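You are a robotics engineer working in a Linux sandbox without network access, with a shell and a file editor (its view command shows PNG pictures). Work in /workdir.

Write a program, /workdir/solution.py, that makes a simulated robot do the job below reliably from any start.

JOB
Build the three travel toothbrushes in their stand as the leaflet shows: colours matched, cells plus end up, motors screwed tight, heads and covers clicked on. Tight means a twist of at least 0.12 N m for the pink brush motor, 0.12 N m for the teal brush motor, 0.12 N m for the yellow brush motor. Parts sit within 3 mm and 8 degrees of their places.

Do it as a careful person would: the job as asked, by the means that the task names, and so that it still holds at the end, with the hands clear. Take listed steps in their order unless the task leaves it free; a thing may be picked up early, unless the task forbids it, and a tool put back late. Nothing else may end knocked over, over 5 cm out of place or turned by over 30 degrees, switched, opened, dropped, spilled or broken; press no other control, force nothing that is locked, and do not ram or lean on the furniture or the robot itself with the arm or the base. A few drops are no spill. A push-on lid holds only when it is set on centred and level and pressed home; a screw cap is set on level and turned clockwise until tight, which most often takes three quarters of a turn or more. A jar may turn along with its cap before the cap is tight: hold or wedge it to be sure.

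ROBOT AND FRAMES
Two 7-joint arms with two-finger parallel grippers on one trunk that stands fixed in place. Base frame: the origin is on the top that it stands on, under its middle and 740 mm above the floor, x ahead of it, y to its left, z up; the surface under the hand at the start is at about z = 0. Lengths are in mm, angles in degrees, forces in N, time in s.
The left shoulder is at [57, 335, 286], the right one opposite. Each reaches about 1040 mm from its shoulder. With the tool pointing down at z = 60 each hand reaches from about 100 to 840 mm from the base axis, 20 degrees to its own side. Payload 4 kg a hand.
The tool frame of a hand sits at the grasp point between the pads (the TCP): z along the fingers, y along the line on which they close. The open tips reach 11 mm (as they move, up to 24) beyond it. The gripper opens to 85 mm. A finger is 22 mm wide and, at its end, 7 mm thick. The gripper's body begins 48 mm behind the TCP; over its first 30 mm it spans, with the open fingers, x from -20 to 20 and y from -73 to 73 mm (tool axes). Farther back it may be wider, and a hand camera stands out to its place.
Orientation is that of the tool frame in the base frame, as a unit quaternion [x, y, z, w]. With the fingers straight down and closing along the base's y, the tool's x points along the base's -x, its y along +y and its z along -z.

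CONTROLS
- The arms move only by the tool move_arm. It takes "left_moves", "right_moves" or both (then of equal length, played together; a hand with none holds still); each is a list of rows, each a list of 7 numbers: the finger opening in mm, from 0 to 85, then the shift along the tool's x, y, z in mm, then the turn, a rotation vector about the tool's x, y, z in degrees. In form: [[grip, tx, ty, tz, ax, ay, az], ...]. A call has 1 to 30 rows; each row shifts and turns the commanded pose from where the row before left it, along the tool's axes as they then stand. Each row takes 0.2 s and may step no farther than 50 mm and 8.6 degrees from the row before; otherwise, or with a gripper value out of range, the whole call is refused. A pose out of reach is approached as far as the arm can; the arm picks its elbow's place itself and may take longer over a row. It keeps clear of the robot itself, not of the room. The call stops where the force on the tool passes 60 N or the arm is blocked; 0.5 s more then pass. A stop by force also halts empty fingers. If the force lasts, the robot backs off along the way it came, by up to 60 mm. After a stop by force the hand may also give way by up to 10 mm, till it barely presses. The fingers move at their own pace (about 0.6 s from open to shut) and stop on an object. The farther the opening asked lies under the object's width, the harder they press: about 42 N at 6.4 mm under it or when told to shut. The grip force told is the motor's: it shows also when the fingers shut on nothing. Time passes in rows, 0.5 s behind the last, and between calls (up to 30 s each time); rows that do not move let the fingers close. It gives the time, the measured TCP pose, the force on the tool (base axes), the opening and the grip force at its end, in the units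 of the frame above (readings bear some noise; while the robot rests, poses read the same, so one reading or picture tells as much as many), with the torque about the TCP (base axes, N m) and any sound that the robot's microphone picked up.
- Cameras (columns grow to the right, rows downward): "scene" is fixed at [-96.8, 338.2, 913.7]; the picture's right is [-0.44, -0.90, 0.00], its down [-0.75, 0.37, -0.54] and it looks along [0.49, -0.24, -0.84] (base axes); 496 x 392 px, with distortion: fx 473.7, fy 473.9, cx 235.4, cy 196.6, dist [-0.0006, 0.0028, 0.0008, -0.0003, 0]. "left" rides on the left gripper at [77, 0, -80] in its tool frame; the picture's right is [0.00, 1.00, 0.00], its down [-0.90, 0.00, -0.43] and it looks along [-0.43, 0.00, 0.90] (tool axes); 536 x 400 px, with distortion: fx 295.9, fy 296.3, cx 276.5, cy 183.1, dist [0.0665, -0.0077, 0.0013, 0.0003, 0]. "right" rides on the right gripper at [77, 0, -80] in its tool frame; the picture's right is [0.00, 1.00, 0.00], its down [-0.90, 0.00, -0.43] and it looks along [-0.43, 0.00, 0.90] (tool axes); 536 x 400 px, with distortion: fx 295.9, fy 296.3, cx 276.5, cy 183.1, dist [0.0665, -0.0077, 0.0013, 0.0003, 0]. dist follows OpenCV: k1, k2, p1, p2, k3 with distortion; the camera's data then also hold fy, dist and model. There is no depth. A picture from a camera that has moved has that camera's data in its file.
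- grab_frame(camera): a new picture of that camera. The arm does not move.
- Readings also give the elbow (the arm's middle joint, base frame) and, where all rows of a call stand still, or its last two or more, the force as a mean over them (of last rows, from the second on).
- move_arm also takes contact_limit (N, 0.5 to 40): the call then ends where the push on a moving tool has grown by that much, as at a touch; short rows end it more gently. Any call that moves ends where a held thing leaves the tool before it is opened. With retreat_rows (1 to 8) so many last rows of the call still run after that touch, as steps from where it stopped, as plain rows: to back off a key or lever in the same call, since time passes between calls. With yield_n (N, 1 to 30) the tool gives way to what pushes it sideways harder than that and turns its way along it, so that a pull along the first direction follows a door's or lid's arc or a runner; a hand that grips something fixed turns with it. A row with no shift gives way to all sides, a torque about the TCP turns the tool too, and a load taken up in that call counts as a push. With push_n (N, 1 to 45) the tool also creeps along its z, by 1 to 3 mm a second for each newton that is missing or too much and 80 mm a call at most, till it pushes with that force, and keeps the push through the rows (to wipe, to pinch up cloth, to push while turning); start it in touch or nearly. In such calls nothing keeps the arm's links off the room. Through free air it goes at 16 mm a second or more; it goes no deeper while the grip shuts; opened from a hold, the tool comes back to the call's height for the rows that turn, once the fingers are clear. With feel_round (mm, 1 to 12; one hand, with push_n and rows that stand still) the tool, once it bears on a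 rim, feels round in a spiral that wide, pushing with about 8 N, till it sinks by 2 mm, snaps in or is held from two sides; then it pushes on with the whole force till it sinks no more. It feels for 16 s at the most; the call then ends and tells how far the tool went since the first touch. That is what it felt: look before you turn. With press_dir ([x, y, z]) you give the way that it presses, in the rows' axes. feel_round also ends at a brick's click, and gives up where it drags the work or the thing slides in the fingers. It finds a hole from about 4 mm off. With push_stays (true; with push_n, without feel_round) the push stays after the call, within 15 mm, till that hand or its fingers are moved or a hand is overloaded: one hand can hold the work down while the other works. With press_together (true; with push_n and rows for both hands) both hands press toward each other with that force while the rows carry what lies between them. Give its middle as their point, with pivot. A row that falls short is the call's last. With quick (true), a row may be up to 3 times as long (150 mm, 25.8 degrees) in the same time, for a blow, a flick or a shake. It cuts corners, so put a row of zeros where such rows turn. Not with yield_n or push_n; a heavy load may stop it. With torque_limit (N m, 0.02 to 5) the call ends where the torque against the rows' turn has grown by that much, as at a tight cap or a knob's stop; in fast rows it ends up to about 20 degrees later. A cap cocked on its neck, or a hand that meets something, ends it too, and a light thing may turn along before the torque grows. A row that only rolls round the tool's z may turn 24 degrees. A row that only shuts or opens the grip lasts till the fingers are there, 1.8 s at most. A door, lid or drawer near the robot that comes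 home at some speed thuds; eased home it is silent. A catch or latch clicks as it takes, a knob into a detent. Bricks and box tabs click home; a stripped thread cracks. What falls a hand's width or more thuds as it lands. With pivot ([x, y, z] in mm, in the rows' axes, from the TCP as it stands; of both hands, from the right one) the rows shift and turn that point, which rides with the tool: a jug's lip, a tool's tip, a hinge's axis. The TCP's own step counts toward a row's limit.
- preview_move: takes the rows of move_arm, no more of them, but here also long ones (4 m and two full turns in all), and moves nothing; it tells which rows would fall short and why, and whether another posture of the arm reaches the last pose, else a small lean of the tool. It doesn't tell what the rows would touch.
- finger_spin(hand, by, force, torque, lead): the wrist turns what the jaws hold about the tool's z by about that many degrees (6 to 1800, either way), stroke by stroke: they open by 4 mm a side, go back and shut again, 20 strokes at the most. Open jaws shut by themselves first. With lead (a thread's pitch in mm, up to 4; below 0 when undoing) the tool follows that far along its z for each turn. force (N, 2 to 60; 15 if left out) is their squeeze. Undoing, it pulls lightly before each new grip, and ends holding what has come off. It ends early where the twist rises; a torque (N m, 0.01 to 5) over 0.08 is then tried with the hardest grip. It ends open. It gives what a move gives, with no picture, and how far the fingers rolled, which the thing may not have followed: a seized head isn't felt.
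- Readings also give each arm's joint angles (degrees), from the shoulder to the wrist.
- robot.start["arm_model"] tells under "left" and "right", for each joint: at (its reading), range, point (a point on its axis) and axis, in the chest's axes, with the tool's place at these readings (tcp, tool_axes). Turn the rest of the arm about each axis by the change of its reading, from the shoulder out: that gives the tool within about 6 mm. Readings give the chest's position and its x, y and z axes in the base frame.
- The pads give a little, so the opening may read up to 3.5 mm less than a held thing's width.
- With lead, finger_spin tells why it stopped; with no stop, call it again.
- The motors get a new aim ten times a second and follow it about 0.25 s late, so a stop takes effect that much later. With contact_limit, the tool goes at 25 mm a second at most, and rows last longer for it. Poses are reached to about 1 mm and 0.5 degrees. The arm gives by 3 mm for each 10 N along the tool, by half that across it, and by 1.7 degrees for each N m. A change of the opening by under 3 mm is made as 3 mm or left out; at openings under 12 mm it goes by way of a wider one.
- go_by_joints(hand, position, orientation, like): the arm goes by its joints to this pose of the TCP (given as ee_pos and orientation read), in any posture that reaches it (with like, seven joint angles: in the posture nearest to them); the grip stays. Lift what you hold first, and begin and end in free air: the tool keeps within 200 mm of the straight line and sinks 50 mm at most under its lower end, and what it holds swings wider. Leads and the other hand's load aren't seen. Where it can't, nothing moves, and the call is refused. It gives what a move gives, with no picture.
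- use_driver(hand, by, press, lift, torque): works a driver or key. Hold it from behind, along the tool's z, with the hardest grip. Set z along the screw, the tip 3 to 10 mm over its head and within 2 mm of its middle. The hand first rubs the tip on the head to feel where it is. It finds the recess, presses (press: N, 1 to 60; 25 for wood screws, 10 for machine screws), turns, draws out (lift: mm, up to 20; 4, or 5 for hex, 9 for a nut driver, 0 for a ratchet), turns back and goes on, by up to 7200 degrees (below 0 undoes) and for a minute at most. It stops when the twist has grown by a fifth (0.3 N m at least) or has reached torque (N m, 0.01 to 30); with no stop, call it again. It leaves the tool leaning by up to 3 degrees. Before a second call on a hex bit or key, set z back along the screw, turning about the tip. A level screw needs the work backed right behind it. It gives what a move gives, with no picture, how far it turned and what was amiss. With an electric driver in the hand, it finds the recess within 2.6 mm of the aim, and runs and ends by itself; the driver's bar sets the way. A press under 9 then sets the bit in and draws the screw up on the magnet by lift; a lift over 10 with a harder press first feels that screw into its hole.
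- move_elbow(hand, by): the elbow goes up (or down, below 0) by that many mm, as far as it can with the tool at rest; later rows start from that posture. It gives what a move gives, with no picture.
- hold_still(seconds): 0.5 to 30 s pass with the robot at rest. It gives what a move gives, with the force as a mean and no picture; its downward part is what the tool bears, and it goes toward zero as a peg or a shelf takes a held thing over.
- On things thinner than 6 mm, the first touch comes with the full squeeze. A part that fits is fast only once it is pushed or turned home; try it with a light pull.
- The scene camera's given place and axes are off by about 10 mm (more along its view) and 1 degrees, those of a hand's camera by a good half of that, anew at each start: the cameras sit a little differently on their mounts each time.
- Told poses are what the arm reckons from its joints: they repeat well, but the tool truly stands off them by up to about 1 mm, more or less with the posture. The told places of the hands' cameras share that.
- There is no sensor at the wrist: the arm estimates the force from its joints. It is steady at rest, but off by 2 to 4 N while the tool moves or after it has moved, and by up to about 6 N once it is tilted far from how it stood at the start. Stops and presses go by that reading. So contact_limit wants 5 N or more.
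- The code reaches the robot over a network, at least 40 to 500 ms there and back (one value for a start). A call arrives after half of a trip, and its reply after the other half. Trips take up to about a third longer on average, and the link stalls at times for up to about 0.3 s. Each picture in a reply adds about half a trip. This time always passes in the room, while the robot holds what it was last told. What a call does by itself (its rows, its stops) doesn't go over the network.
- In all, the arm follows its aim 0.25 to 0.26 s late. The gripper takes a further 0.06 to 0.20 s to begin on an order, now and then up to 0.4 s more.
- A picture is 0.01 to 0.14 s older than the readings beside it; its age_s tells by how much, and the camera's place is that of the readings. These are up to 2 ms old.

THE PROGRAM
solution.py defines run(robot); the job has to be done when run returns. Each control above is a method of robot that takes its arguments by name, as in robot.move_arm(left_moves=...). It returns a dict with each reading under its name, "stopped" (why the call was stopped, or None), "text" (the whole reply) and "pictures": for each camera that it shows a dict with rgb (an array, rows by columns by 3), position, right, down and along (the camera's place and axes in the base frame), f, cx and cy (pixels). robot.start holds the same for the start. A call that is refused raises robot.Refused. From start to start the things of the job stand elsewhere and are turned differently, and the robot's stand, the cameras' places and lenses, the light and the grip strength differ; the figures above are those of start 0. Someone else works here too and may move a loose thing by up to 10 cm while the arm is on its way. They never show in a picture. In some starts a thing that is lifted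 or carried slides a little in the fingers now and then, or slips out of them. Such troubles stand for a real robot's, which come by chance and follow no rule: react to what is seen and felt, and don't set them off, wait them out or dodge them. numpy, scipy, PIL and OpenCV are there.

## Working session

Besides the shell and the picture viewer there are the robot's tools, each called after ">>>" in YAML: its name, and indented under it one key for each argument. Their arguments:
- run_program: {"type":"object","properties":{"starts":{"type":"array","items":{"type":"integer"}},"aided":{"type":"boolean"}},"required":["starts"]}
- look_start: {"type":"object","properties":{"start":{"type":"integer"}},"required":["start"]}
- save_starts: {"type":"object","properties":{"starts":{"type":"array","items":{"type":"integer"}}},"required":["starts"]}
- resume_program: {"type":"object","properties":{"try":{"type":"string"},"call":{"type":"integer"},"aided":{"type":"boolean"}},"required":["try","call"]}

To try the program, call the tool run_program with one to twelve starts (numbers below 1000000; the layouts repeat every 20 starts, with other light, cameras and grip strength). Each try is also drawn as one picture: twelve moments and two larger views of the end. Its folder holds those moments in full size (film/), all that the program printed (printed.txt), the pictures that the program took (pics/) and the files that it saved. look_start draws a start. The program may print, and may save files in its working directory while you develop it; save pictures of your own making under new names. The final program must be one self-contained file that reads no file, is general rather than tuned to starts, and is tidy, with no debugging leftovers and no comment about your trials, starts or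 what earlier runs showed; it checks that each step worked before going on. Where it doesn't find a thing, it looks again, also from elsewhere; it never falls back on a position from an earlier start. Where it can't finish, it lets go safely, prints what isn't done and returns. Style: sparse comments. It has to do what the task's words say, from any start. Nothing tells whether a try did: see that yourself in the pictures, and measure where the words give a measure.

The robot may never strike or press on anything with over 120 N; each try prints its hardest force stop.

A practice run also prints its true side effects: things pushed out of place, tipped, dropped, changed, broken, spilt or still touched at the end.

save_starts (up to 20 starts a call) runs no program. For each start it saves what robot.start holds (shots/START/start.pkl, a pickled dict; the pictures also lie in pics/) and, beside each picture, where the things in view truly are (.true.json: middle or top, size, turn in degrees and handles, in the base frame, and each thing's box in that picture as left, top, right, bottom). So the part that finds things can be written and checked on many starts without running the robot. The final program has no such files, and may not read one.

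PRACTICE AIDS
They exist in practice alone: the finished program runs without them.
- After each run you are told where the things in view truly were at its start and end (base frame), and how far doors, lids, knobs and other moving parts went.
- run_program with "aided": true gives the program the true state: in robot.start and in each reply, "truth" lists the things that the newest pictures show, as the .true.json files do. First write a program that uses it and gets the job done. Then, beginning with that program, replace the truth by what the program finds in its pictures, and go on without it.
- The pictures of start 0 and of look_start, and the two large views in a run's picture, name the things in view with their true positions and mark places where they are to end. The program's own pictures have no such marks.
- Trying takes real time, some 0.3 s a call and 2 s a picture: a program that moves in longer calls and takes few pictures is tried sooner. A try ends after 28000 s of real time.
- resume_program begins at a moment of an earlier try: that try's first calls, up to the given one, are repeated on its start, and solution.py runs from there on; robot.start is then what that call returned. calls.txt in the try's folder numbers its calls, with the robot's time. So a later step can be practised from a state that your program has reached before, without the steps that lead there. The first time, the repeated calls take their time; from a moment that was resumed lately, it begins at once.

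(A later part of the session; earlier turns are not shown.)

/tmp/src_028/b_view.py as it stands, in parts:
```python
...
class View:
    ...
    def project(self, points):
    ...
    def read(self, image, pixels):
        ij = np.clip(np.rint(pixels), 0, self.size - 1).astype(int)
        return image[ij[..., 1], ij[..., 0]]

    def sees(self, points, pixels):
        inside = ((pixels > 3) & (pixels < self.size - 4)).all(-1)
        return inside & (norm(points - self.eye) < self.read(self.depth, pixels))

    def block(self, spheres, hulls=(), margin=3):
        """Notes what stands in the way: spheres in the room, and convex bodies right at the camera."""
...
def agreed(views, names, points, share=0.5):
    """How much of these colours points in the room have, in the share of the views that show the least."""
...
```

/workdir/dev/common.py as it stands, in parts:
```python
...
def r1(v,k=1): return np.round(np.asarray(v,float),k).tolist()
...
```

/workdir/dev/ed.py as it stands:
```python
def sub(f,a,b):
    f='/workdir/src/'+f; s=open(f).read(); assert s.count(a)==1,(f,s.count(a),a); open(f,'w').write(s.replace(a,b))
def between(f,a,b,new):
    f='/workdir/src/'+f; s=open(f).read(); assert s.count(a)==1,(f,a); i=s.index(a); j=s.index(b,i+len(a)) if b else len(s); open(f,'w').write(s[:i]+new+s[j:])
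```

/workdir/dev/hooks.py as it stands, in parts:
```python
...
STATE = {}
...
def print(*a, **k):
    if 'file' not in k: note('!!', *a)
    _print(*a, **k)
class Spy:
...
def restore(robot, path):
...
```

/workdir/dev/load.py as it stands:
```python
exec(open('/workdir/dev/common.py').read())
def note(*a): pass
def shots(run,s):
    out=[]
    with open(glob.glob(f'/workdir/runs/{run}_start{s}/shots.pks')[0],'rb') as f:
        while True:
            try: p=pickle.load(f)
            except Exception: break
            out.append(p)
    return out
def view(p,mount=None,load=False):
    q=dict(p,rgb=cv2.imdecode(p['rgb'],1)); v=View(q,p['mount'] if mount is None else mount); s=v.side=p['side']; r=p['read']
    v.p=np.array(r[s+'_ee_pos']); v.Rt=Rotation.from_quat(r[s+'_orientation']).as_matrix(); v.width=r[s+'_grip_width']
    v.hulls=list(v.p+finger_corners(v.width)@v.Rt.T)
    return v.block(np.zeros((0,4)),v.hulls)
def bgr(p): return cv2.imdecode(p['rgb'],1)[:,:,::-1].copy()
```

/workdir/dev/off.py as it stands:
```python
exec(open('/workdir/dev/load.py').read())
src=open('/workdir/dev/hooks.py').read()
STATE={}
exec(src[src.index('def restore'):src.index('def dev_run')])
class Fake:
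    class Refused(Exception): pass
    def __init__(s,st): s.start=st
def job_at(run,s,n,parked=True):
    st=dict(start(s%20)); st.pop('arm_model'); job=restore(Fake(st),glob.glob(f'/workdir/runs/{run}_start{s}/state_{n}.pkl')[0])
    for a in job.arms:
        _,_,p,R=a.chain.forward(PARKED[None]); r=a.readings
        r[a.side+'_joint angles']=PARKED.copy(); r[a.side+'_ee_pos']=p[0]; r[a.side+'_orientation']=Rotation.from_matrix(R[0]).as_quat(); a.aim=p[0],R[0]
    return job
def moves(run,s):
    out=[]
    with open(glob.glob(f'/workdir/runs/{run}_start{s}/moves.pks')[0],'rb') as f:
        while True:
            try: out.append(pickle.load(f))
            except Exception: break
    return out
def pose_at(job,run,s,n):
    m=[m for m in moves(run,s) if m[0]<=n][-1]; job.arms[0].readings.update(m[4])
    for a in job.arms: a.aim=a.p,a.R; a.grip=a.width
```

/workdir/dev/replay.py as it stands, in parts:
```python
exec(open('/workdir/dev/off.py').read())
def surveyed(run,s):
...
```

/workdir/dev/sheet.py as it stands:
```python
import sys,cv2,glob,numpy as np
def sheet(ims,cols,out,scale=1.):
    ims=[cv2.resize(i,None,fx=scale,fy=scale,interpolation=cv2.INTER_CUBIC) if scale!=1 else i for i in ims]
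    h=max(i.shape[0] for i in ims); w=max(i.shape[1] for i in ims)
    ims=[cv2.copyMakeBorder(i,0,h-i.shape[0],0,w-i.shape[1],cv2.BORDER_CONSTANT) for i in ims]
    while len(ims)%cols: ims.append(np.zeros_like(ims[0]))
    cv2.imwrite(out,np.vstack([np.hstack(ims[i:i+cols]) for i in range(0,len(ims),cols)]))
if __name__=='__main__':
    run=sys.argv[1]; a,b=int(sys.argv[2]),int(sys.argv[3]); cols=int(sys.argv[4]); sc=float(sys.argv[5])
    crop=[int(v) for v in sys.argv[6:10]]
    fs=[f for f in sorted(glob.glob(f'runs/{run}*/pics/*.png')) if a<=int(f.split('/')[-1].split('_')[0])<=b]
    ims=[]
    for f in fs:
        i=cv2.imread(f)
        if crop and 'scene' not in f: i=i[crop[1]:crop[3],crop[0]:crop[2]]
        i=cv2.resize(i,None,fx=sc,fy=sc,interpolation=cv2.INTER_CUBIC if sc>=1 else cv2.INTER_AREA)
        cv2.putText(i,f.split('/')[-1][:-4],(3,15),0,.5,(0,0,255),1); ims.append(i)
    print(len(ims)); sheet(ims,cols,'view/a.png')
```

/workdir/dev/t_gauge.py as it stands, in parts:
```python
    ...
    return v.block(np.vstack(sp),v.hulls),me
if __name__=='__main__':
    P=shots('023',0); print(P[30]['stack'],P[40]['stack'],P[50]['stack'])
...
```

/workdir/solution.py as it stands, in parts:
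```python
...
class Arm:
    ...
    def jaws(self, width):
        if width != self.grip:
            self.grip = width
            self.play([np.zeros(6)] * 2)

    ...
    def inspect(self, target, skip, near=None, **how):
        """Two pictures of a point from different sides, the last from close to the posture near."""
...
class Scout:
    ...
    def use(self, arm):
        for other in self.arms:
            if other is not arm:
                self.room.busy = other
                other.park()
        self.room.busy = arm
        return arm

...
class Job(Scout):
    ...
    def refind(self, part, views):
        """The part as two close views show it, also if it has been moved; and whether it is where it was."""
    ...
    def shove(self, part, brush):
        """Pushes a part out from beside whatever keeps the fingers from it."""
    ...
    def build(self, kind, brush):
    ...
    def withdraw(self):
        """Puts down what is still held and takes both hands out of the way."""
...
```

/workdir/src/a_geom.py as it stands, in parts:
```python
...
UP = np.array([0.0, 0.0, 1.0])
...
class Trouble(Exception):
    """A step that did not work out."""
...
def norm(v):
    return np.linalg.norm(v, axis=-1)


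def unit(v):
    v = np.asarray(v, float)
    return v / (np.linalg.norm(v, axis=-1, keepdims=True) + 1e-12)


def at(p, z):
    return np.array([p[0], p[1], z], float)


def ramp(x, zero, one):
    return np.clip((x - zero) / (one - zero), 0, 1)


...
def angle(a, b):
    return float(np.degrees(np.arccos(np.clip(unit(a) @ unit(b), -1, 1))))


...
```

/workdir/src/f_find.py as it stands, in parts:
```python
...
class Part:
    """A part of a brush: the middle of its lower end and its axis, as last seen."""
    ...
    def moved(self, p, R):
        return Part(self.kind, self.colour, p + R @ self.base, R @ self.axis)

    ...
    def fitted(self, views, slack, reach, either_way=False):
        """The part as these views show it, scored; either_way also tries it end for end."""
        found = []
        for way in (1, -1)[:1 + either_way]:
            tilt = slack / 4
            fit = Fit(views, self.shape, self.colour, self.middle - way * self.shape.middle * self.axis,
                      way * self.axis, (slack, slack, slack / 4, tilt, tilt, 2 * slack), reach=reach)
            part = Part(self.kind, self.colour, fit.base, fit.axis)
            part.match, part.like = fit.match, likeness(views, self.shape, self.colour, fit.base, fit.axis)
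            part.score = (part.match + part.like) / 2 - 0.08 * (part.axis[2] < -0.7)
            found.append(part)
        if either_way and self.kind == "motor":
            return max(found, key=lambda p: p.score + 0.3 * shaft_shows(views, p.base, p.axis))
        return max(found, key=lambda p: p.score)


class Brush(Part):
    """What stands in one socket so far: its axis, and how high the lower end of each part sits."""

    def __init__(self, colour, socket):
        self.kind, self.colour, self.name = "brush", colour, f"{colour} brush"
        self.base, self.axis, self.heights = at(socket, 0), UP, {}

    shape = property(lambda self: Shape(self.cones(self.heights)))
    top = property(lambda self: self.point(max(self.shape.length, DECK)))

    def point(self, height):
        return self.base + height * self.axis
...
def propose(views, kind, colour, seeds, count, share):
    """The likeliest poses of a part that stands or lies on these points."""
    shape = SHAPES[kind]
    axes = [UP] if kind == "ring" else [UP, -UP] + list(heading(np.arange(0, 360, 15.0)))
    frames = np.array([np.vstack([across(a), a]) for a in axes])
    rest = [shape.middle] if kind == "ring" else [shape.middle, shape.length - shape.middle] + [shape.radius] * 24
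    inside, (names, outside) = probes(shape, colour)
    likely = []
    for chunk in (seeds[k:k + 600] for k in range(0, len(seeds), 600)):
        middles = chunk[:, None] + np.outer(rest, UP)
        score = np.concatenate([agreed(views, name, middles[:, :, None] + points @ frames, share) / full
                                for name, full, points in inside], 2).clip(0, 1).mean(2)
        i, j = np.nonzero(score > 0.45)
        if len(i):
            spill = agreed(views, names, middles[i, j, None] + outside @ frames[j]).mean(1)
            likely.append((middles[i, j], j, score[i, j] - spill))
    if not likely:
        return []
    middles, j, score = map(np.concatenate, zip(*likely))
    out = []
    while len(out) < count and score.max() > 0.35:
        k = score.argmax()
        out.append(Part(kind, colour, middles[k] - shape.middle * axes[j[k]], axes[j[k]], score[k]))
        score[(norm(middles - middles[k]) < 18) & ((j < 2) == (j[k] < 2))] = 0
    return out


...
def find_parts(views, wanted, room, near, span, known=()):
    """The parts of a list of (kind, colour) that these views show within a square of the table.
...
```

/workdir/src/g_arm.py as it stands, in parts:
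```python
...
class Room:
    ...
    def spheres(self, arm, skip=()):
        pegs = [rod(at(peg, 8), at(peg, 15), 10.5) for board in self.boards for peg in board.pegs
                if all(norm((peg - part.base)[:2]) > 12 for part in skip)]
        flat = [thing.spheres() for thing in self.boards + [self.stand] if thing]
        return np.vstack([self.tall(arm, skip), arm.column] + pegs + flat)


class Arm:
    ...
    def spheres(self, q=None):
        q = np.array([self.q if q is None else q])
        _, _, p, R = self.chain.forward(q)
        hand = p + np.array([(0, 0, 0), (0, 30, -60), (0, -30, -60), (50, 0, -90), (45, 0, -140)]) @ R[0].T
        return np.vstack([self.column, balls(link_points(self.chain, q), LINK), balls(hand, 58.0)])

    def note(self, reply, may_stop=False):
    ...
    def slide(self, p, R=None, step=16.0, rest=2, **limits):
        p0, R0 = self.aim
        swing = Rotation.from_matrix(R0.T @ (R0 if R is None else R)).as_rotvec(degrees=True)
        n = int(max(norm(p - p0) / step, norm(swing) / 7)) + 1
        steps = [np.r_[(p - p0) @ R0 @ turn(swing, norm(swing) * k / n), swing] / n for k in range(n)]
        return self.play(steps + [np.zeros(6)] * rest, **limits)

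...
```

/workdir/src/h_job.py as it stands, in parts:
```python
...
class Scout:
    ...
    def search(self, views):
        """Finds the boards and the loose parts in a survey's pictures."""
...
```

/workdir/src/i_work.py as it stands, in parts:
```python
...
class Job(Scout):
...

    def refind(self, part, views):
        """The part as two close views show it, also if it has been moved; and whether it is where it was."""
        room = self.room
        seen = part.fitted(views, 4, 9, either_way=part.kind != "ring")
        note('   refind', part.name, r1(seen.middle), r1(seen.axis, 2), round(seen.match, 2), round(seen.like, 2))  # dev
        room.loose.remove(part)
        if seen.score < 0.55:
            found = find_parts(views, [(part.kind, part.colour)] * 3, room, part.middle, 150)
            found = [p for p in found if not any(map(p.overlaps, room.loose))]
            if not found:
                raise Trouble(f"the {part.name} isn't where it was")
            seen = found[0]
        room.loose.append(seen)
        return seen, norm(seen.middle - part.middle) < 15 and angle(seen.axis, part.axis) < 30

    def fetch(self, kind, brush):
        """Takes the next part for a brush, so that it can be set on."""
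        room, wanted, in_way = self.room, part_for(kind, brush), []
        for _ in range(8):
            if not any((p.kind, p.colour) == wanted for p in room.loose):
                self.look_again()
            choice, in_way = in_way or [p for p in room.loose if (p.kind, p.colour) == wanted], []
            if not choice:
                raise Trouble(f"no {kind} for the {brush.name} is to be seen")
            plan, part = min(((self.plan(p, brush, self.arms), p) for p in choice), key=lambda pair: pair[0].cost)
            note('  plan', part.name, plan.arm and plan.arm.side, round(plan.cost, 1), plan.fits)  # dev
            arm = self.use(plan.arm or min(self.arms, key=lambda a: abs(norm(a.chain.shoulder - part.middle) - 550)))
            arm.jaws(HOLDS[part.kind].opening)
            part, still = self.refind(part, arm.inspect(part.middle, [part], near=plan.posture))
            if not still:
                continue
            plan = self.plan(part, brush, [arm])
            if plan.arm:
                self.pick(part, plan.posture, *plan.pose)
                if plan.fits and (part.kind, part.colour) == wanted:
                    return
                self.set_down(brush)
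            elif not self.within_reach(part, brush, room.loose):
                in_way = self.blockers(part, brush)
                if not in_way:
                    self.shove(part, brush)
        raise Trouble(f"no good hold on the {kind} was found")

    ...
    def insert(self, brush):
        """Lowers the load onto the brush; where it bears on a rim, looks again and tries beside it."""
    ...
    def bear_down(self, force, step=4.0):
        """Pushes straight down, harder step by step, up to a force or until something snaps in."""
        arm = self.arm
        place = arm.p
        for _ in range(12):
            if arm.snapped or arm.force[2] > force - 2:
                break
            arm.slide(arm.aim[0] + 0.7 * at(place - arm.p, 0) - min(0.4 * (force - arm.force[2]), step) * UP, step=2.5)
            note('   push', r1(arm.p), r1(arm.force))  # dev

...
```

```bash
cd /workdir && cat > dev/t_search.py <<'EOF'
exec(open('/workdir/dev/off.py').read())
import re,sys
def replay(run,s):
    n=min(int(f.split('_')[-1][:-4]) for f in glob.glob(f'/workdir/runs/{run}_start{s}/state_*.pkl'))
    job=job_at(run,s,n); room=job.room; V=[]; T=[]
    for p in shots(run,s):
        if p['n']>n: break
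        v=view(p); arm=job.arms[p['side']=='right']; arm.readings.update(p['read']); v.arm=arm
        v.robot=np.vstack([arm.column]+[a.spheres() for a in job.arms if a is not arm]); V.append(v); T+=p['truth'] or []
    old=room.loose; room.loose=[]; room.boards=[]; job.search(V)
    return job,V,T,old
def true_of(p,T):
    c=p.base+p.axis*p.shape.length/2
    return any(p.kind in t['name'] and (not p.colour or p.colour in t['name']) and norm(c-t['centre'])<9 for t in T)
if __name__=='__main__':
  for a in sys.argv[1:]:
    run,s=a.split('_'); job,V,T,old=replay(run,int(s)); room=job.room
    found=room.loose
    rest=[p for p in sorted(room.candidates,key=lambda p:-p.score) if not any(map(p.overlaps,found))]
    f=lambda p:f"{p.name}{r1(p.middle,0)} {p.match:.2f}/{p.like:.2f}{'T' if true_of(p,T) else ''}"
    print(a,'weakest:',[f(p) for p in sorted(found,key=lambda p:p.score)[:2]],'\n     cells',[f(p) for p in found if p.kind=='cell'],'\n     rest',[f(p) for p in rest[:3]],flush=True)
EOF
cat dev/common.py | head -20; time python3 dev/t_search.py 030_116 030_118 030_122
```

```text
import pickle,time,json,glob,sys,os
sys.path.insert(0,'/workdir/dev')
for f in sorted(glob.glob('/workdir/src/*.py')): exec(compile(open(f).read(),f,'exec'))
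from sheet import sheet
def start(s): return pickle.load(open(f'/workdir/shots/{s}/start.pkl','rb'))
def r1(v,k=1): return np.round(np.asarray(v,float),k).tolist()
def pic(f):
    d=json.load(open(f[:-4]+'.json')); d['rgb']=cv2.imread(f)[:,:,::-1].copy(); return d
def truth(s):
    seen={}
    for c in ['scene','left','right']:
        for t in json.load(open(f'/workdir/shots/{s}/pics/000_{c}.true.json'))['things']: seen[(t['name'],tuple(t['centre']))]=t
    return list(seen.values())
030_116 weakest: ['ring[580.0, -22.0, 18.0] 0.70/0.63T', 'ring[637.0, -21.0, 19.0] 0.75/0.60T'] 
     cells ['cell[733.0, 126.0, 23.0] 0.89/0.66T', 'cell[901.0, -216.0, 7.0] 0.72/0.77', 'cell[454.0, 135.0, 24.0] 0.66/0.72T'] 
     rest ['cell[924.0, -61.0, 7.0] 0.39/0.72', 'cell[913.0, -65.0, 8.0] 0.27/0.63', 'cell[-17.0, -56.0, 7.0] 0.34/0.36']
030_118 weakest: ['teal motor[259.0, 264.0, 10.0] 0.21/0.69T', 'cell[689.0, -36.0, 33.0] 0.73/0.63T'] 
     cells ['cell[437.0, -20.0, 24.0] 0.75/0.77T', 'cell[774.0, -105.0, 24.0] 0.85/0.62T', 'cell[689.0, -36.0, 33.0] 0.73/0.63T'] 
     rest ['cell[965.0, -36.0, 7.0] 0.27/0.63', 'pink head[-33.0, 93.0, 2.0] 0.23/0.56', 'teal head[265.0, 247.0, 22.0] 0.19/0.53']
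030_122 weakest: ['teal motor[254.0, 291.0, 22.0] 0.35/0.68', 'teal head[95.0, 5.0, 28.0] 0.98/0.46T'] 
     cells ['cell[785.0, -126.0, 26.0] 0.91/0.74T', 'cell[434.0, -71.0, 25.0] 0.83/0.74T', 'cell[545.0, 141.0, 26.0] 0.87/0.63T'] 
     rest ['cell[927.0, -60.0, 5.0] 0.39/0.66', 'cell[967.0, -39.0, 7.0] 0.20/0.63', 'cell[909.0, -71.0, 7.0] 0.28/0.50']
real	0m58.409s
user	0m58.246s
sys	0m0.463s
```

```bash
cd /workdir && cat > /tmp/t50.py <<'EOF'
__name__='x'
exec(open('/workdir/dev/t_search.py').read())
job,V,T,old=replay('030',116); room=job.room
print([ (p.name,r1(p.middle,0),round(p.score,2)) for p in room.candidates if p.kind=='cell'])
tiles=[]
for tgt in ((901,-216,7),(265,144,25)):
    tgt=np.array(tgt,float); row=[]
    close=sorted((v for v in V if (abs(v.project(tgt)-v.size/2)<v.size/2).all()),key=lambda v:norm(v.eye-tgt))[:8]
    for v in close:
        u=v.project(tgt).astype(int); im=cv2.copyMakeBorder(v.rgb[:,:,::-1],60,60,60,60,0)[u[1]:u[1]+120,u[0]:u[0]+120]
        im=cv2.resize(im,(160,160)); cv2.putText(im,f"{norm(v.eye-tgt):.0f} {int(v.sees(tgt,v.project(tgt)))}",(2,12),0,0.4,(0,0,255)); row.append(im)
    tiles.append(np.hstack(row+[np.zeros((160,160,3),np.uint8)]*(8-len(row))))
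cv2.imwrite('/tmp/a.png',np.vstack(tiles))
F=room.fixtures; print(r1(F[(norm(F[:,:2]-(265,144))<80)],0)[:20])
EOF
python3 /tmp/t50.py
```

```text
[('cell', [733.0, 126.0, 23.0], np.float64(0.77)), ('cell', [454.0, 135.0, 24.0], np.float64(0.69)), ('cell', [901.0, -216.0, 7.0], np.float64(0.74)), ('cell', [913.0, -65.0, 8.0], np.float64(0.45)), ('cell', [-17.0, -56.0, 7.0], np.float64(0.35)), ('cell', [924.0, -61.0, 7.0], np.float64(0.56)), ('cell', [981.0, 470.0, 7.0], np.float64(0.28)), ('cell', [940.0, -35.0, 8.0], np.float64(0.33)), ('cell', [990.0, -36.0, 7.0], np.float64(0.25))]
[]
```

View /tmp/a.png

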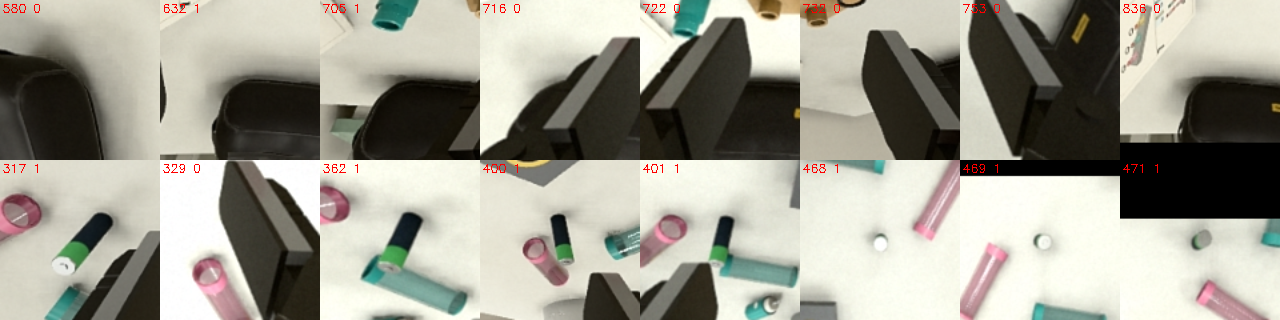

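```bash
cd /workdir && cat > /tmp/e5.py <<'EOF'
import sys; sys.path.insert(0,'/workdir/dev')
from ed import *
sub('f_find.py', '''        score = np.concatenate([agreed(views, name, middles[:, :, None] + points @ frames, share) / full
                                for name, full, points in inside], 2).clip(0, 1).mean(2)
''', '''        shown = [ramp(agreed(views, name, middles[:, :, None] + points @ frames, share), 0, full)
                 for name, full, points in inside]
        score = np.concatenate(shown, 2).mean(2)
        if kind == "cell":
            score *= ramp(shown[-1].mean(2), 0, 0.35)
''')
EOF
python3 /tmp/e5.py; cat > /tmp/t51.py <<'EOF'
__name__='x'
exec(open('/workdir/dev/t_search.py').read())
for a in sys.argv[1:]:
    run,s=a.split('_'); job,V,T,old=replay(run,int(s)); room=job.room
    found=room.loose
    rest=[p for p in sorted(room.candidates,key=lambda p:-p.score) if not any(map(p.overlaps,found))]
    f=lambda p:f"{p.name}{r1(p.middle,0)} {p.score:.2f}"
    print(a,len(found),'cells',[f"{p.score:.2f}{'T' if true_of(p,T) else ''}" for p in found if p.kind=='cell'],'changed',[f(p) for p in found if not any(o.kind==p.kind and norm(o.middle-p.middle)<6 for o in old)],'rest',[f(p) for p in rest[:1]],flush=True)
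EOF
export OMP_NUM_THREADS=1; (python3 /tmp/t51.py 030_114 030_116 030_117 030_118 030_121 030_122 030_126 030_128 030_135 028_119 > /tmp/o1 2>&1 &  python3 /tmp/t51.py 029_120 029_125 029_124 029_103 029_109 029_110 029_111 029_112 029_113 028_102 > /tmp/o2 2>&1; wait); cat /tmp/o1 /tmp/o2
```

```text
030_114 18 cells ['0.83T', '0.79T', '0.73T'] changed [] rest ['ring[29.0, -441.0, 2.0] 0.28']
030_116 18 cells ['0.77T', '0.71T', '0.69T'] changed ['cell[264.0, 143.0, 24.0] 0.71'] rest []
030_117 18 cells ['0.86T', '0.81T', '0.77T'] changed [] rest ['cell[863.0, 201.0, 27.0] 0.29']
030_118 18 cells ['0.76T', '0.74T', '0.68T'] changed [] rest ['pink head[-33.0, 93.0, 2.0] 0.39']
030_121 18 cells ['0.84T', '0.82T', '0.69T'] changed [] rest ['cell[863.0, 179.0, 26.0] 0.21']
030_122 18 cells ['0.83T', '0.79T', '0.75T'] changed [] rest []
030_126 18 cells ['0.87T', '0.87T', '0.77T'] changed [] rest []
030_128 18 cells ['0.85T', '0.85T', '0.84T'] changed [] rest ['ring[454.0, -532.0, 2.0] 0.31']
030_135 18 cells ['0.84T', '0.81T', '0.77T'] changed [] rest ['pink head[323.0, 113.0, 20.0] 0.29']
028_119 18 cells ['0.82T', '0.81T', '0.77T'] changed [] rest []
029_120 18 cells ['0.84T', '0.81T', '0.77T'] changed [] rest ['cell[-99.0, -240.0, 24.0] 0.28']
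029_125 18 cells ['0.83T', '0.81T', '0.79T'] changed [] rest ['teal head[257.0, 149.0, 48.0] 0.36']
029_124 18 cells ['0.87T', '0.82T', '0.77T'] changed [] rest ['yellow head[241.0, 114.0, 20.0] 0.39']
029_103 18 cells ['0.86T', '0.79T', '0.75T'] changed [] rest ['ring[-143.0, 46.0, 1.0] 0.22']
029_109 18 cells ['0.86T', '0.79T', '0.74T'] changed [] rest []
029_110 18 cells ['0.83T', '0.80T', '0.66T'] changed [] rest ['pink head[308.0, 400.0, 19.0] 0.38']
029_111 18 cells ['0.87T', '0.78T', '0.76T'] changed [] rest []
029_112 18 cells ['0.85T', '0.81T', '0.78T'] changed [] rest ['ring[941.0, -78.0, 2.0] 0.24']
029_113 18 cells ['0.84T', '0.83T', '0.79T'] changed [] rest ['ring[-201.0, 36.0, 2.0] 0.14']
028_102 18 cells ['0.77T', '0.75T', '0.71T'] changed [] rest ['cell[-18.0, -54.0, 24.0] 0.35']
```

```bash
cd /workdir && cat > /tmp/t52.py <<'EOF'
__name__='x'
exec(open('/workdir/dev/t_search.py').read())
run,s='029',125
ns=sorted(int(f.split('_')[-1][:-4]) for f in glob.glob(f'/workdir/runs/{run}_start{s}/state_*.pkl')); n=max(k for k in ns if k<277)
job=job_at(run,s,n); room=job.room; V=[]
for p in shots(run,s):
    if 277<p['n']<=387 and 'survey' in p['stack']:
        v=view(p); arm=job.arms[p['side']=='right']; arm.readings.update(p['read']); v.arm=arm
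        v.robot=np.vstack([arm.column]+[a.spheres() for a in job.arms if a is not arm]); V.append(v)
room.loose=[p for p in room.loose if p.kind!='cell']; job.search(V)
print(len(V),[(r1(p.middle,0),r1(p.axis),round(p.score,2)) for p in room.candidates if p.kind=='cell'])
EOF
python3 /tmp/t52.py; ls runs/030_start128/film | tail -4; python3 -c "
import cv2
im=cv2.imread('/workdir/runs/030_start128/film.png'); print(im.shape); cv2.imwrite('/tmp/a.png',cv2.resize(im[600:,:640],None,fx=2,fy=2,interpolation=cv2.INTER_CUBIC))"
```

```text
14 [([266.0, 359.0, 7.0], [0.8, 0.6, 0.0], np.float64(0.83)), ([266.0, 359.0, 7.0], [0.8, 0.6, 0.0], np.float64(0.83)), ([657.0, -586.0, 7.0], [1.0, 0.1, -0.0], np.float64(0.47)), ([275.0, 366.0, 25.0], [0.0, 0.0, 1.0], np.float64(0.17)), ([679.0, -589.0, 8.0], [1.0, -0.1, -0.0], np.float64(0.43))]
08_1317s.png
09_1721s.png
10_2121s.png
11_2586s.png
(1000, 1280, 3)
```

View /tmp/a.png

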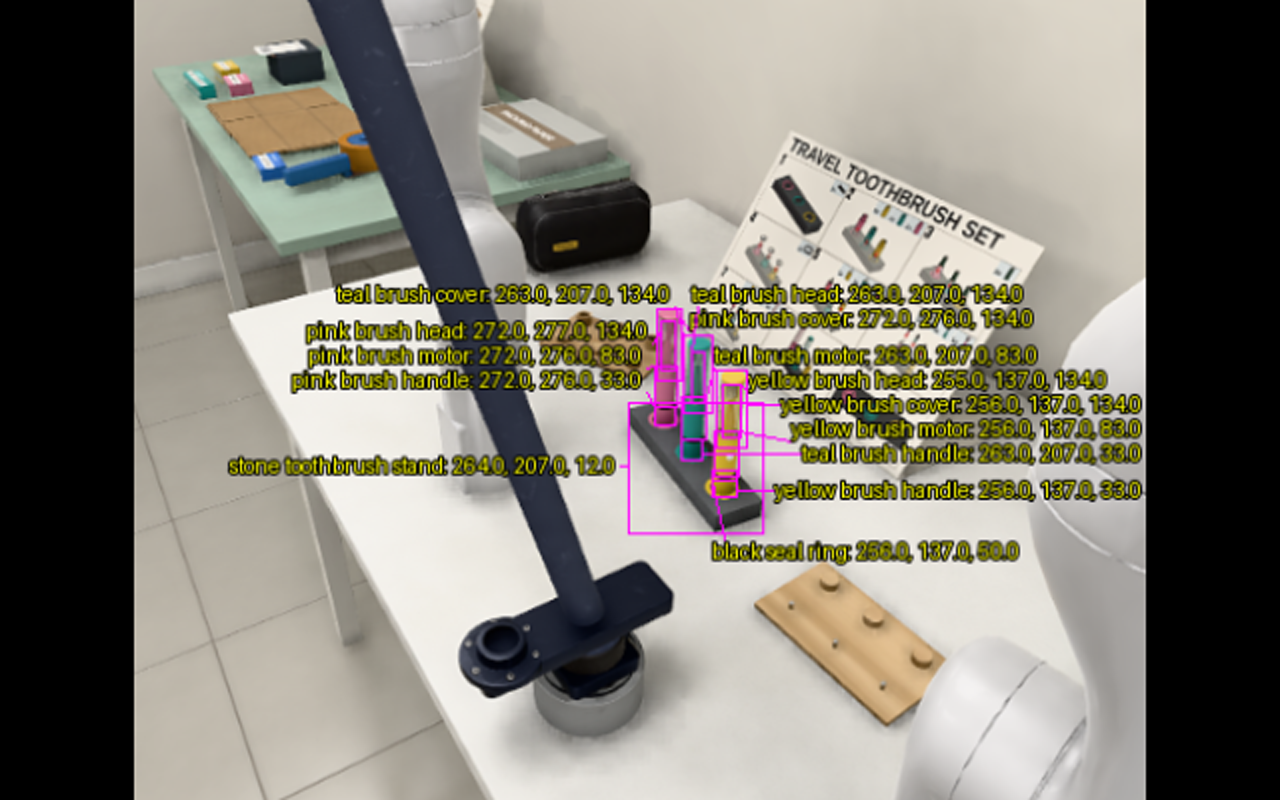

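View /workdir/start0/pics/000_scene.png

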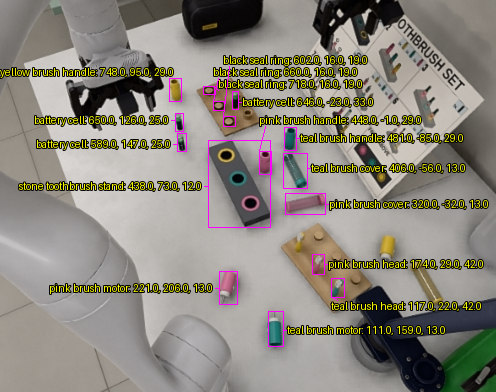

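```bash
cd /workdir && cat > /tmp/t53.py <<'EOF'
exec(open('/workdir/dev/off.py').read())
rows={}
for run,ss in (('030',(114,116,117,118,121,122,126,128,135)),('029',(120,124,103,109,110,111,112,113))):
  for s in ss:
    M=[m for m in moves(run,s) if m[5] and m[5][0]=='motor' and m[1]=='move_arm']
    for i,m in enumerate(M):
        side=[k for k in m[2] if k.endswith('_moves')][0][:-6]; R=np.array(m[2][side+'_moves'])
        if R[0,0]<20 and abs(R[0,6]-9)<1e-6 and len(R)>=6:
            j=i-1
            while np.array(M[j][2][side+'_moves'])[0,0]<20: j-=1
            p0=np.array(M[j][4][side+'_ee_pos']); rad=unit(at(p0-(57,335 if side=='left' else -335,0),0)); F=np.array([rad,np.cross(UP,rad)*(1 if side=='left' else -1),UP])
            g=lambda k:F@(np.array(M[k][4][side+'_ee_pos'])-p0)
            for name,k in (('shut',j+1),('push1',j+2),('pushN',i-1),('stroke',i),('ease',i+1),('open',i+2),('back',i+3)): rows.setdefault(name,[]).append(g(k))
            rows.setdefault('aim',[]).append(sum(F@Rotation.from_quat(M[k][3][side+'_orientation']).as_matrix()@np.array(M[k][2][side+'_moves'])[:,1:4].sum(0) for k in range(j+2,i)))
for k,v in rows.items(): print(k,len(v),r1(np.mean(v,0),2),r1(np.std(v,0),2))
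EOF
python3 /tmp/t53.py
```

```text
shut 312 [0.02, -0.01, 0.07] [0.28, 0.27, 0.29]
push1 312 [0.82, -0.03, -0.27] [0.45, 0.56, 0.39]
pushN 312 [0.91, -0.05, -0.36] [0.46, 0.57, 0.4]
stroke 312 [0.55, -0.31, -1.33] [1.11, 1.38, 0.64]
ease 312 [0.57, -0.29, -0.95] [1.23, 1.55, 0.72]
open 312 [0.61, -0.29, -0.92] [1.2, 1.47, 0.86]
back 312 [0.68, -0.31, -0.75] [1.18, 1.49, 0.88]
aim 312 [-1.08, 0.04, -11.32] [0.8, 0.59, 2.0]
```

```bash
cd /workdir && cat > /tmp/e6.py <<'EOF'
import sys; sys.path.insert(0,'/workdir/dev')
from ed import *
sub('i_work.py', '''        """Pushes straight down, harder step by step, up to a force or until something snaps in."""
        arm = self.arm
        place = arm.p
        for _ in range(12):
            if arm.snapped or arm.force[2] > force - 2:
                break
            arm.slide(arm.aim[0] + 0.7 * at(place - arm.p, 0) - min(0.4 * (force - arm.force[2]), step) * UP, step=2.5)
''', '''        """Pushes down, harder step by step, up to a force or until something snaps in.

        The arm gives outward under the push, so it aims a little inward.
        """
        arm = self.arm
        place = arm.p
        down = 0.15 * unit(at(arm.chain.shoulder - place, 0)) - UP
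        for _ in range(12):
            if arm.snapped or arm.force[2] > force - 2:
                break
            push = min(0.4 * (force - arm.force[2]), step)
            arm.slide(arm.aim[0] + 0.7 * at(place - arm.p, 0) + push * down, step=2.5)
''')
EOF
python3 /tmp/e6.py; ls runs/030_start121/state_*; grep -n "== motor" runs/030_start121/log.txt
```

```text
runs/030_start121/state_1068.pkl
runs/030_start121/state_1162.pkl
runs/030_start121/state_1229.pkl
runs/030_start121/state_128.pkl
runs/030_start121/state_174.pkl
runs/030_start121/state_214.pkl
runs/030_start121/state_260.pkl
runs/030_start121/state_304.pkl
runs/030_start121/state_352.pkl
runs/030_start121/state_393.pkl
runs/030_start121/state_436.pkl
runs/030_start121/state_476.pkl
runs/030_start121/state_591.pkl
runs/030_start121/state_711.pkl
runs/030_start121/state_826.pkl
runs/030_start121/state_84.pkl
runs/030_start121/state_877.pkl
runs/030_start121/state_925.pkl
runs/030_start121/state_976.pkl
133:[804|74|476] == motor teal brush
175:[1029|80|591] == motor yellow brush
217:[1255|85|711] == motor pink brush
```

```bash
cd /workdir && (cat src/[a-z]*.py dev/hooks.py; cat <<'EOF'
def run(robot):
    spy = Spy(robot); job = STATE['job'] = restore(spy, '/workdir/runs/030_start121/state_476.pkl')
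    for kind, k in (('motor', 0), ('cover', 1), ('motor', 2)):
        brush = job.room.brushes[k]
        part = [p for p in job.room.loose if (p.kind, p.colour) == (kind, brush.colour)][0]
        try:
            plan = job.plan(part, brush, job.arms); arm = job.use(plan.arm); arm.jaws(42)
            part, _ = job.refind(part, arm.inspect(part.middle, [part], near=plan.posture))
            old = list(job.room.loose); job.shove(part, brush)
            new = [p for p in job.room.loose if p not in old][0]
            job.arm.jaws(42)
            seen, still = job.refind(new, job.arm.inspect(new.middle, [new]))
            print(part.name, 'from', r1(part.middle), r1(part.axis, 2), 'expected', r1(new.middle), 'seen', r1(seen.middle), r1(seen.axis, 2))
        except Exception: print(traceback.format_exc()[-600:])
    for brush in job.room.brushes[:1]:
        STATE['step'] = ('motor', brush.colour); job.build('motor', brush)
    job.withdraw()
EOF
) > solution.py
```

```text
(no output)
```

>>> resume_program:
  try: "030_start121"
  call: 476
  aided: true

```text
start 121: the program ran to its end; ended at 1200 s after 194 calls; force stops 0; side effects: none; picture: runs/031_start121/film.png
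truly, at the start (base frame, mm): stone toothbrush stand middle [462.0, 67.0, 12.0], turned -85.0 degrees; pink brush handle middle [329.0, -94.0, 29.0], turned 26.0 degrees; battery cell middle [47.0, -159.0, 25.0], turned -18.0 degrees; black seal ring middle [110.0, -62.0, 19.0], turned -4.0 degrees; teal brush handle middle [276.0, 150.0, 29.0], turned -154.0 degrees; battery cell middle [215.0, -281.0, 25.0], turned 148.0 degrees; black seal ring middle [168.0, -65.0, 19.0], turned -4.0 degrees; yellow brush handle middle [235.0, -186.0, 29.0], turned 166.0 degrees; battery cell middle [411.0, -69.0, 25.0], turned 164.0 degrees; black seal ring middle [226.0, -69.0, 19.0], turned -4.0 degrees; pink brush motor middle [438.0, -191.0, 13.0], turned 171.0 degrees; pink brush head middle [640.0, -16.0, 42.0], turned 0.0 degrees; pink brush cover middle [701.0, 189.0, 13.0], turned -82.0 degrees; teal brush motor middle [763.0, -145.0, 13.0], turned 135.0 degrees; teal brush head middle [698.0, -16.0, 42.0], turned 0.0 degrees; teal brush cover middle [812.0, 44.0, 13.0], turned -82.0 degrees
truly, at the end (base frame, mm): stone toothbrush stand middle [463.0, 67.0, 12.0], turned -85.0 degrees; pink brush handle middle [456.0, 137.0, 33.0], turned 99.0 degrees; battery cell middle [456.0, 137.0, 33.0], turned 78.0 degrees; black seal ring middle [457.0, 137.0, 50.0], turned 70.0 degrees; teal brush handle middle [462.0, 67.0, 33.0], turned -176.0 degrees; battery cell middle [469.0, -3.0, 33.0], turned -170.0 degrees; black seal ring middle [469.0, -3.0, 50.0], turned 71.0 degrees; yellow brush handle middle [469.0, -3.0, 33.0], turned -166.0 degrees; black seal ring middle [462.0, 68.0, 50.0], turned 31.0 degrees; pink brush motor middle [405.0, -187.0, 13.0],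 turned -100.0 degrees; pink brush head middle [640.0, -16.0, 42.0], turned 0.0 degrees; pink brush cover middle [701.0, 189.0, 13.0], turned -82.0 degrees; teal brush motor middle [462.0, 67.0, 83.0], turned -151.0 degrees; teal brush head middle [698.0, -16.0, 42.0], turned 0.0 degrees; teal brush cover middle [812.0, 44.0, 13.0], turned -82.0 degrees; yellow brush motor middle [651.0, -94.0, 13.0], turned -57.0 degrees
teal motor from [771.0, -153.3, 12.9] [-0.71, 0.71, 0.0] expected [756.8, -139.2, 12.9] seen [755.5, -133.3, 12.8] [0.7, -0.72, -0.01]
yellow cover from [351.0, -11.9, 12.6] [0.95, -0.3, -0.02] expected [370.1, -17.8, 12.6] seen [383.1, -21.1, 12.9] [0.95, -0.31, 0.02]
pink motor from [448.7, -193.3, 12.7] [-0.99, 0.16, 0.02] expected [429.0, -190.0, 12.7] seen [426.9, -190.5, 12.6] [0.98, -0.18, -0.02]
```

```bash
cd /workdir && grep -E "refind|shove|at grasp|plan|insert|gauge|set down" runs/031_start121/log.txt | cut -c1-150; grep -h refind runs/0{28,29,30}_start*/log.txt | awk '{s=($NF+$(NF-1))/2; k=($3=="cell"||$3=="ring")?$3:$4; printf "%s %.2f\n",k,s}' | sort -k1,1 -k2,2n | awk '{a[$1]=a[$1]" "$2; n[$1]++} END{for(k in a) print k,n[k],substr(a[k],1,100)}'
```

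```text
[832|2|9]    refind teal motor [771.0, -153.3, 12.9] [-0.71, 0.71, 0.0] 0.88 0.86
[832|2|9]    shove right [793.1, -184.2, 35.3] [-26.9, 26.8, 0.0]
[871|3|24]    refind teal motor [755.5, -133.3, 12.8] [0.7, -0.72, -0.01] 0.46 0.75
[894|4|31]    refind yellow cover [351.0, -11.9, 12.6] [0.95, -0.3, -0.02] 0.82 0.82
[894|4|31]    shove left [294.7, 5.6, 33.0] [36.3, -11.3, 0.0]
[919|5|45]    refind yellow cover [370.0, -16.2, 11.4] [-0.95, 0.31, 0.03] 0.14 0.51
[933|7|51]    refind pink motor [448.7, -193.3, 12.7] [-0.99, 0.16, 0.02] 0.9 0.92
[933|7|51]    shove left [485.7, -199.4, 33.1] [-37.5, 6.2, 0.0]
[959|8|65]    refind pink motor [426.9, -190.5, 12.6] [0.98, -0.18, -0.02] 0.46 0.65
[959|8|65]   plan teal motor left 20.7 False
[971|8|71]    refind teal motor [750.2, -127.9, 12.9] [-0.69, 0.72, 0.0] 0.88 0.86
[971|9|71]   plan teal motor left 3.2 True
[986|9|77]    refind teal motor [750.1, -128.0, 12.5] [-0.69, 0.72, 0.0] 0.82 0.87
[1000|9|85]    at grasp [-0.1, 0.2, -0.2] 0.71 0.92 lean 59.9
[1031|11|107]    insert motor (0, 0) height 55.9 [0.0, 1.7, 4.8]
[1043|11|116]    gauge motor 55.6 0.92 134
[1189|13|189]    gauge motor 52.0 0.98 132
cell 85  0.28 0.32 0.35 0.40 0.54 0.70 0.73 0.73 0.73 0.74 0.74 0.76 0.76 0.76 0.77 0.77 0.78 0.79 0.79 0.79
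motor 108  0.00 0.00 0.00 0.00 0.32 0.79 0.81 0.82 0.82 0.83 0.83 0.84 0.85 0.86 0.86 0.86 0.86 0.86 0.86 0.86
ring 78  0.66 0.66 0.67 0.72 0.72 0.72 0.73 0.74 0.74 0.75 0.76 0.77 0.77 0.77 0.77 0.78 0.78 0.78 0.78 0.78
head 83  0.00 0.66 0.67 0.68 0.70 0.70 0.70 0.70 0.71 0.71 0.71 0.71 0.72 0.72 0.72 0.72 0.72 0.72 0.73 0.73
handle 83  0.85 0.85 0.85 0.86 0.86 0.87 0.87 0.88 0.88 0.88 0.88 0.89 0.89 0.89 0.89 0.89 0.89 0.89 0.90 0.90
cover 116  0.00 0.00 0.02 0.07 0.57 0.60 0.66 0.67 0.67 0.67 0.67 0.68 0.68 0.69 0.69 0.69 0.70 0.70 0.70 0.70
```

```bash
cd /workdir && cat > /tmp/e7.py <<'EOF'
import sys; sys.path.insert(0,'/workdir/dev')
from ed import *
sub('i_work.py', '''        if seen.score < 0.55:
            found = find_parts(views, [(part.kind, part.colour)] * 3, room, part.middle, 150)
            found = [p for p in found if not any(map(p.overlaps, room.loose))]
            if not found:
                raise Trouble(f"the {part.name} isn't where it was")
            seen = found[0]
        room.loose.append(seen)
''', '''        if seen.score < 0.75:
            there = seen.score > 0.55
            found = find_parts(views, [(part.kind, part.colour)] * 3, room, part.middle, 45 if there else 150)
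            found = [p for p in found if not any(map(p.overlaps, room.loose))] + [seen] * bool(there)
            if not found:
                raise Trouble(f"the {part.name} isn't where it was")
            seen = max(found, key=lambda p: p.score)
            note('   found', r1(seen.middle), r1(seen.axis, 2), round(seen.match, 2), round(seen.like, 2))  # dev
        room.loose.append(seen)
''')
EOF
python3 /tmp/e7.py; cat > /tmp/t54.py <<'EOF'
exec(open('/workdir/dev/off.py').read())
# replay refind on recorded pairs of views, also with the guess put off lengthwise
import collections
res=collections.defaultdict(list)
for a in sys.argv[1:]:
    run,s=a.split('_'); s=int(s); P=shots(run,s)
    n=min(int(f.split('_')[-1][:-4]) for f in glob.glob(f'/workdir/runs/{run}_start{s}/state_*.pkl')); job=job_at(run,s,n); room=job.room
    P=[p for p in P if 'fetch' in p['stack'] and 'inspect' in p['stack']]
    for p1,p2 in zip(P[::2],P[1::2]):
        kind,col=p1['step']; room.loose=L=[Part(*b) for b in p1['loose']]
        V=[view(p) for p in (p1,p2)]
        c=[q for q in L if (q.kind,q.colour)==(kind,None if kind in('cell','ring') else col)]
        if not c: continue
        part=min(c,key=lambda q:sum(abs(v.project(q.middle)[1]-110)+abs(v.project(q.middle)[0]-270) for v in V))
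        for v in V: v.block(np.vstack([room.fixtures]+[q.spheres() for q in L if q is not part]),v.hulls)
        old=part.fitted(V,4,9,either_way=kind!='ring')
        if old.score<0.6: continue
        for off in (0,13,-13) if part.lying else (0,):
            g=part.moved(off*part.axis,np.eye(3)); room.loose=[q for q in L if q is not part]+[g]; t=time.time()
            try: seen,_=job.refind(g,V)
            except Trouble: print(a,part.name,off,'lost'); continue
            d=norm(seen.middle-old.middle); an=angle(seen.axis,old.axis); res[kind].append((d,an,time.time()-t))
            if d>1.5 or an>4: print(a,part.name,off,round(d,1),round(an),round(old.score,2),round(seen.score,2),flush=True)
for k,v in res.items(): print(k,len(v),r1(np.median(v,0),2),r1(np.max(v,0),2))
EOF
export OMP_NUM_THREADS=1; (python3 /tmp/t54.py 030_114 030_116 030_117 030_118 030_121 030_122 > /tmp/o1 2>&1 &  python3 /tmp/t54.py 029_120 029_125 029_124 029_103 029_109 029_110 > /tmp/o2 2>&1; wait); cat /tmp/o1 /tmp/o2 | tail -50
```

```text
030_114 pink motor -13 3.3 0 0.89 0.78
030_116 yellow motor 13 5.3 2 0.87 0.44
030_117 pink motor 13 5.0 1 0.88 0.64
030_121 yellow motor 13 7.2 1 0.83 0.6
030_121 yellow motor -13 8.3 179 0.83 0.67
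handle 18 [0.0, 0.0, 0.08] [0.0, 0.0, 0.09]
cell 18 [0.0, 0.0, 0.08] [0.58, 0.56, 0.18]
ring 18 [0.0, 0.0, 0.03] [0.0, 0.0, 0.03]
motor 81 [0.04, 0.2, 0.75] [8.3, 179.25, 0.96]
head 19 [0.0, 0.0, 0.64] [0.73, 0.19, 0.98]
cover 75 [0.06, 0.03, 1.23] [0.48, 1.64, 1.46]
029_120 teal motor -13 7.8 0 0.92 0.63
029_120 yellow cover 13 0.8 179 0.78 0.69
029_125 cell -13 54.0 21 0.84 0.86
029_125 yellow motor -13 0.3 178 0.98 0.88
029_125 yellow head 13 2.5 0 0.84 0.77
029_124 teal motor -13 0.5 179 0.93 0.91
029_103 teal motor 13 4.5 0 0.9 0.68
029_103 pink motor 13 0.3 180 0.88 0.77
029_109 yellow motor 13 4.4 0 0.92 0.69
029_109 yellow motor -13 5.0 0 0.92 0.65
handle 19 [0.0, 0.0, 0.08] [0.0, 0.0, 0.1]
cell 24 [0.0, 0.0, 0.08] [54.01, 20.94, 0.67]
ring 18 [0.0, 0.0, 0.03] [0.0, 0.0, 0.1]
motor 72 [0.04, 0.06, 0.75] [7.8, 179.87, 0.98]
head 21 [0.0, 0.0, 0.08] [2.49, 0.16, 0.99]
cover 90 [0.03, 0.03, 1.21] [0.77, 179.02, 1.57]
```

```bash
cd /workdir && cat > /tmp/e8.py <<'EOF'
import sys; sys.path.insert(0,'/workdir/dev')
from ed import *
between('i_work.py', '''    def refind(self, part, views):''', '''    def fetch(self, kind, brush):''', '''    def refind(self, part, views):
        """The part as two close views show it, also if it has been moved; and whether it is where it was."""
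        room = self.room
        room.loose.remove(part)
        seen = part.refitted(views)
        note('   refind', part.name, r1(seen.middle), r1(seen.axis, 2), round(seen.match, 2), round(seen.like, 2))  # dev
        if seen.score < 0.75:
            there = seen.score > 0.55
            found = find_parts(views, [(part.kind, part.colour)] * 3, room, part.middle, 45 if there else 150)
            found = [p.refitted(views) for p in found if not any(map(p.overlaps, room.loose))] + [seen] * bool(there)
            if not found:
                raise Trouble(f"the {part.name} isn't where it was")
            seen = max(found, key=lambda p: p.score)
            note('   found', r1(seen.middle), r1(seen.axis, 2), round(seen.match, 2), round(seen.like, 2))  # dev
        room.loose.append(seen)
        return seen, norm(seen.middle - part.middle) < 15 and angle(seen.axis, part.axis) < 30

''')
sub('f_find.py', '''        return max(found, key=lambda p: p.score)


class Brush''', '''        return max(found, key=lambda p: p.score)

    def refitted(self, views):
        """The part as close views show it, fitted either way round until it stays put."""
        last = self
        for _ in range(4):
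            part = last.fitted(views, 4, 9, either_way=self.kind != "ring")
            if norm(part.middle - last.middle) < 1.5:
                break
            last = part
        return part


class Brush''')
EOF
python3 /tmp/e8.py; export OMP_NUM_THREADS=1; (python3 /tmp/t54.py 030_114 030_116 030_117 030_118 030_121 030_122 > /tmp/o1 2>&1 &  python3 /tmp/t54.py 029_120 029_125 029_124 029_103 029_109 029_110 > /tmp/o2 2>&1; wait); cat /tmp/o1 /tmp/o2 | tail -50
```

```text
handle 18 [0.0, 0.0, 0.09] [0.06, 0.07, 0.17]
cell 18 [0.0, 0.0, 0.08] [0.85, 0.59, 0.25]
ring 18 [0.0, 0.0, 0.03] [0.03, 0.23, 0.05]
motor 81 [0.04, 0.2, 0.16] [0.29, 1.38, 0.99]
head 19 [0.0, 0.0, 0.16] [0.77, 0.29, 1.03]
cover 75 [0.11, 0.12, 0.24] [0.91, 0.96, 1.65]
handle 19 [0.0, 0.0, 0.08] [0.05, 0.08, 0.17]
cell 24 [0.0, 0.0, 0.08] [0.37, 0.71, 0.65]
ring 18 [0.0, 0.0, 0.03] [0.1, 0.31, 0.13]
motor 72 [0.04, 0.2, 0.16] [0.48, 1.32, 0.9]
head 21 [0.0, 0.0, 0.08] [0.37, 0.45, 1.11]
cover 90 [0.05, 0.07, 0.25] [0.42, 0.51, 1.66]
```

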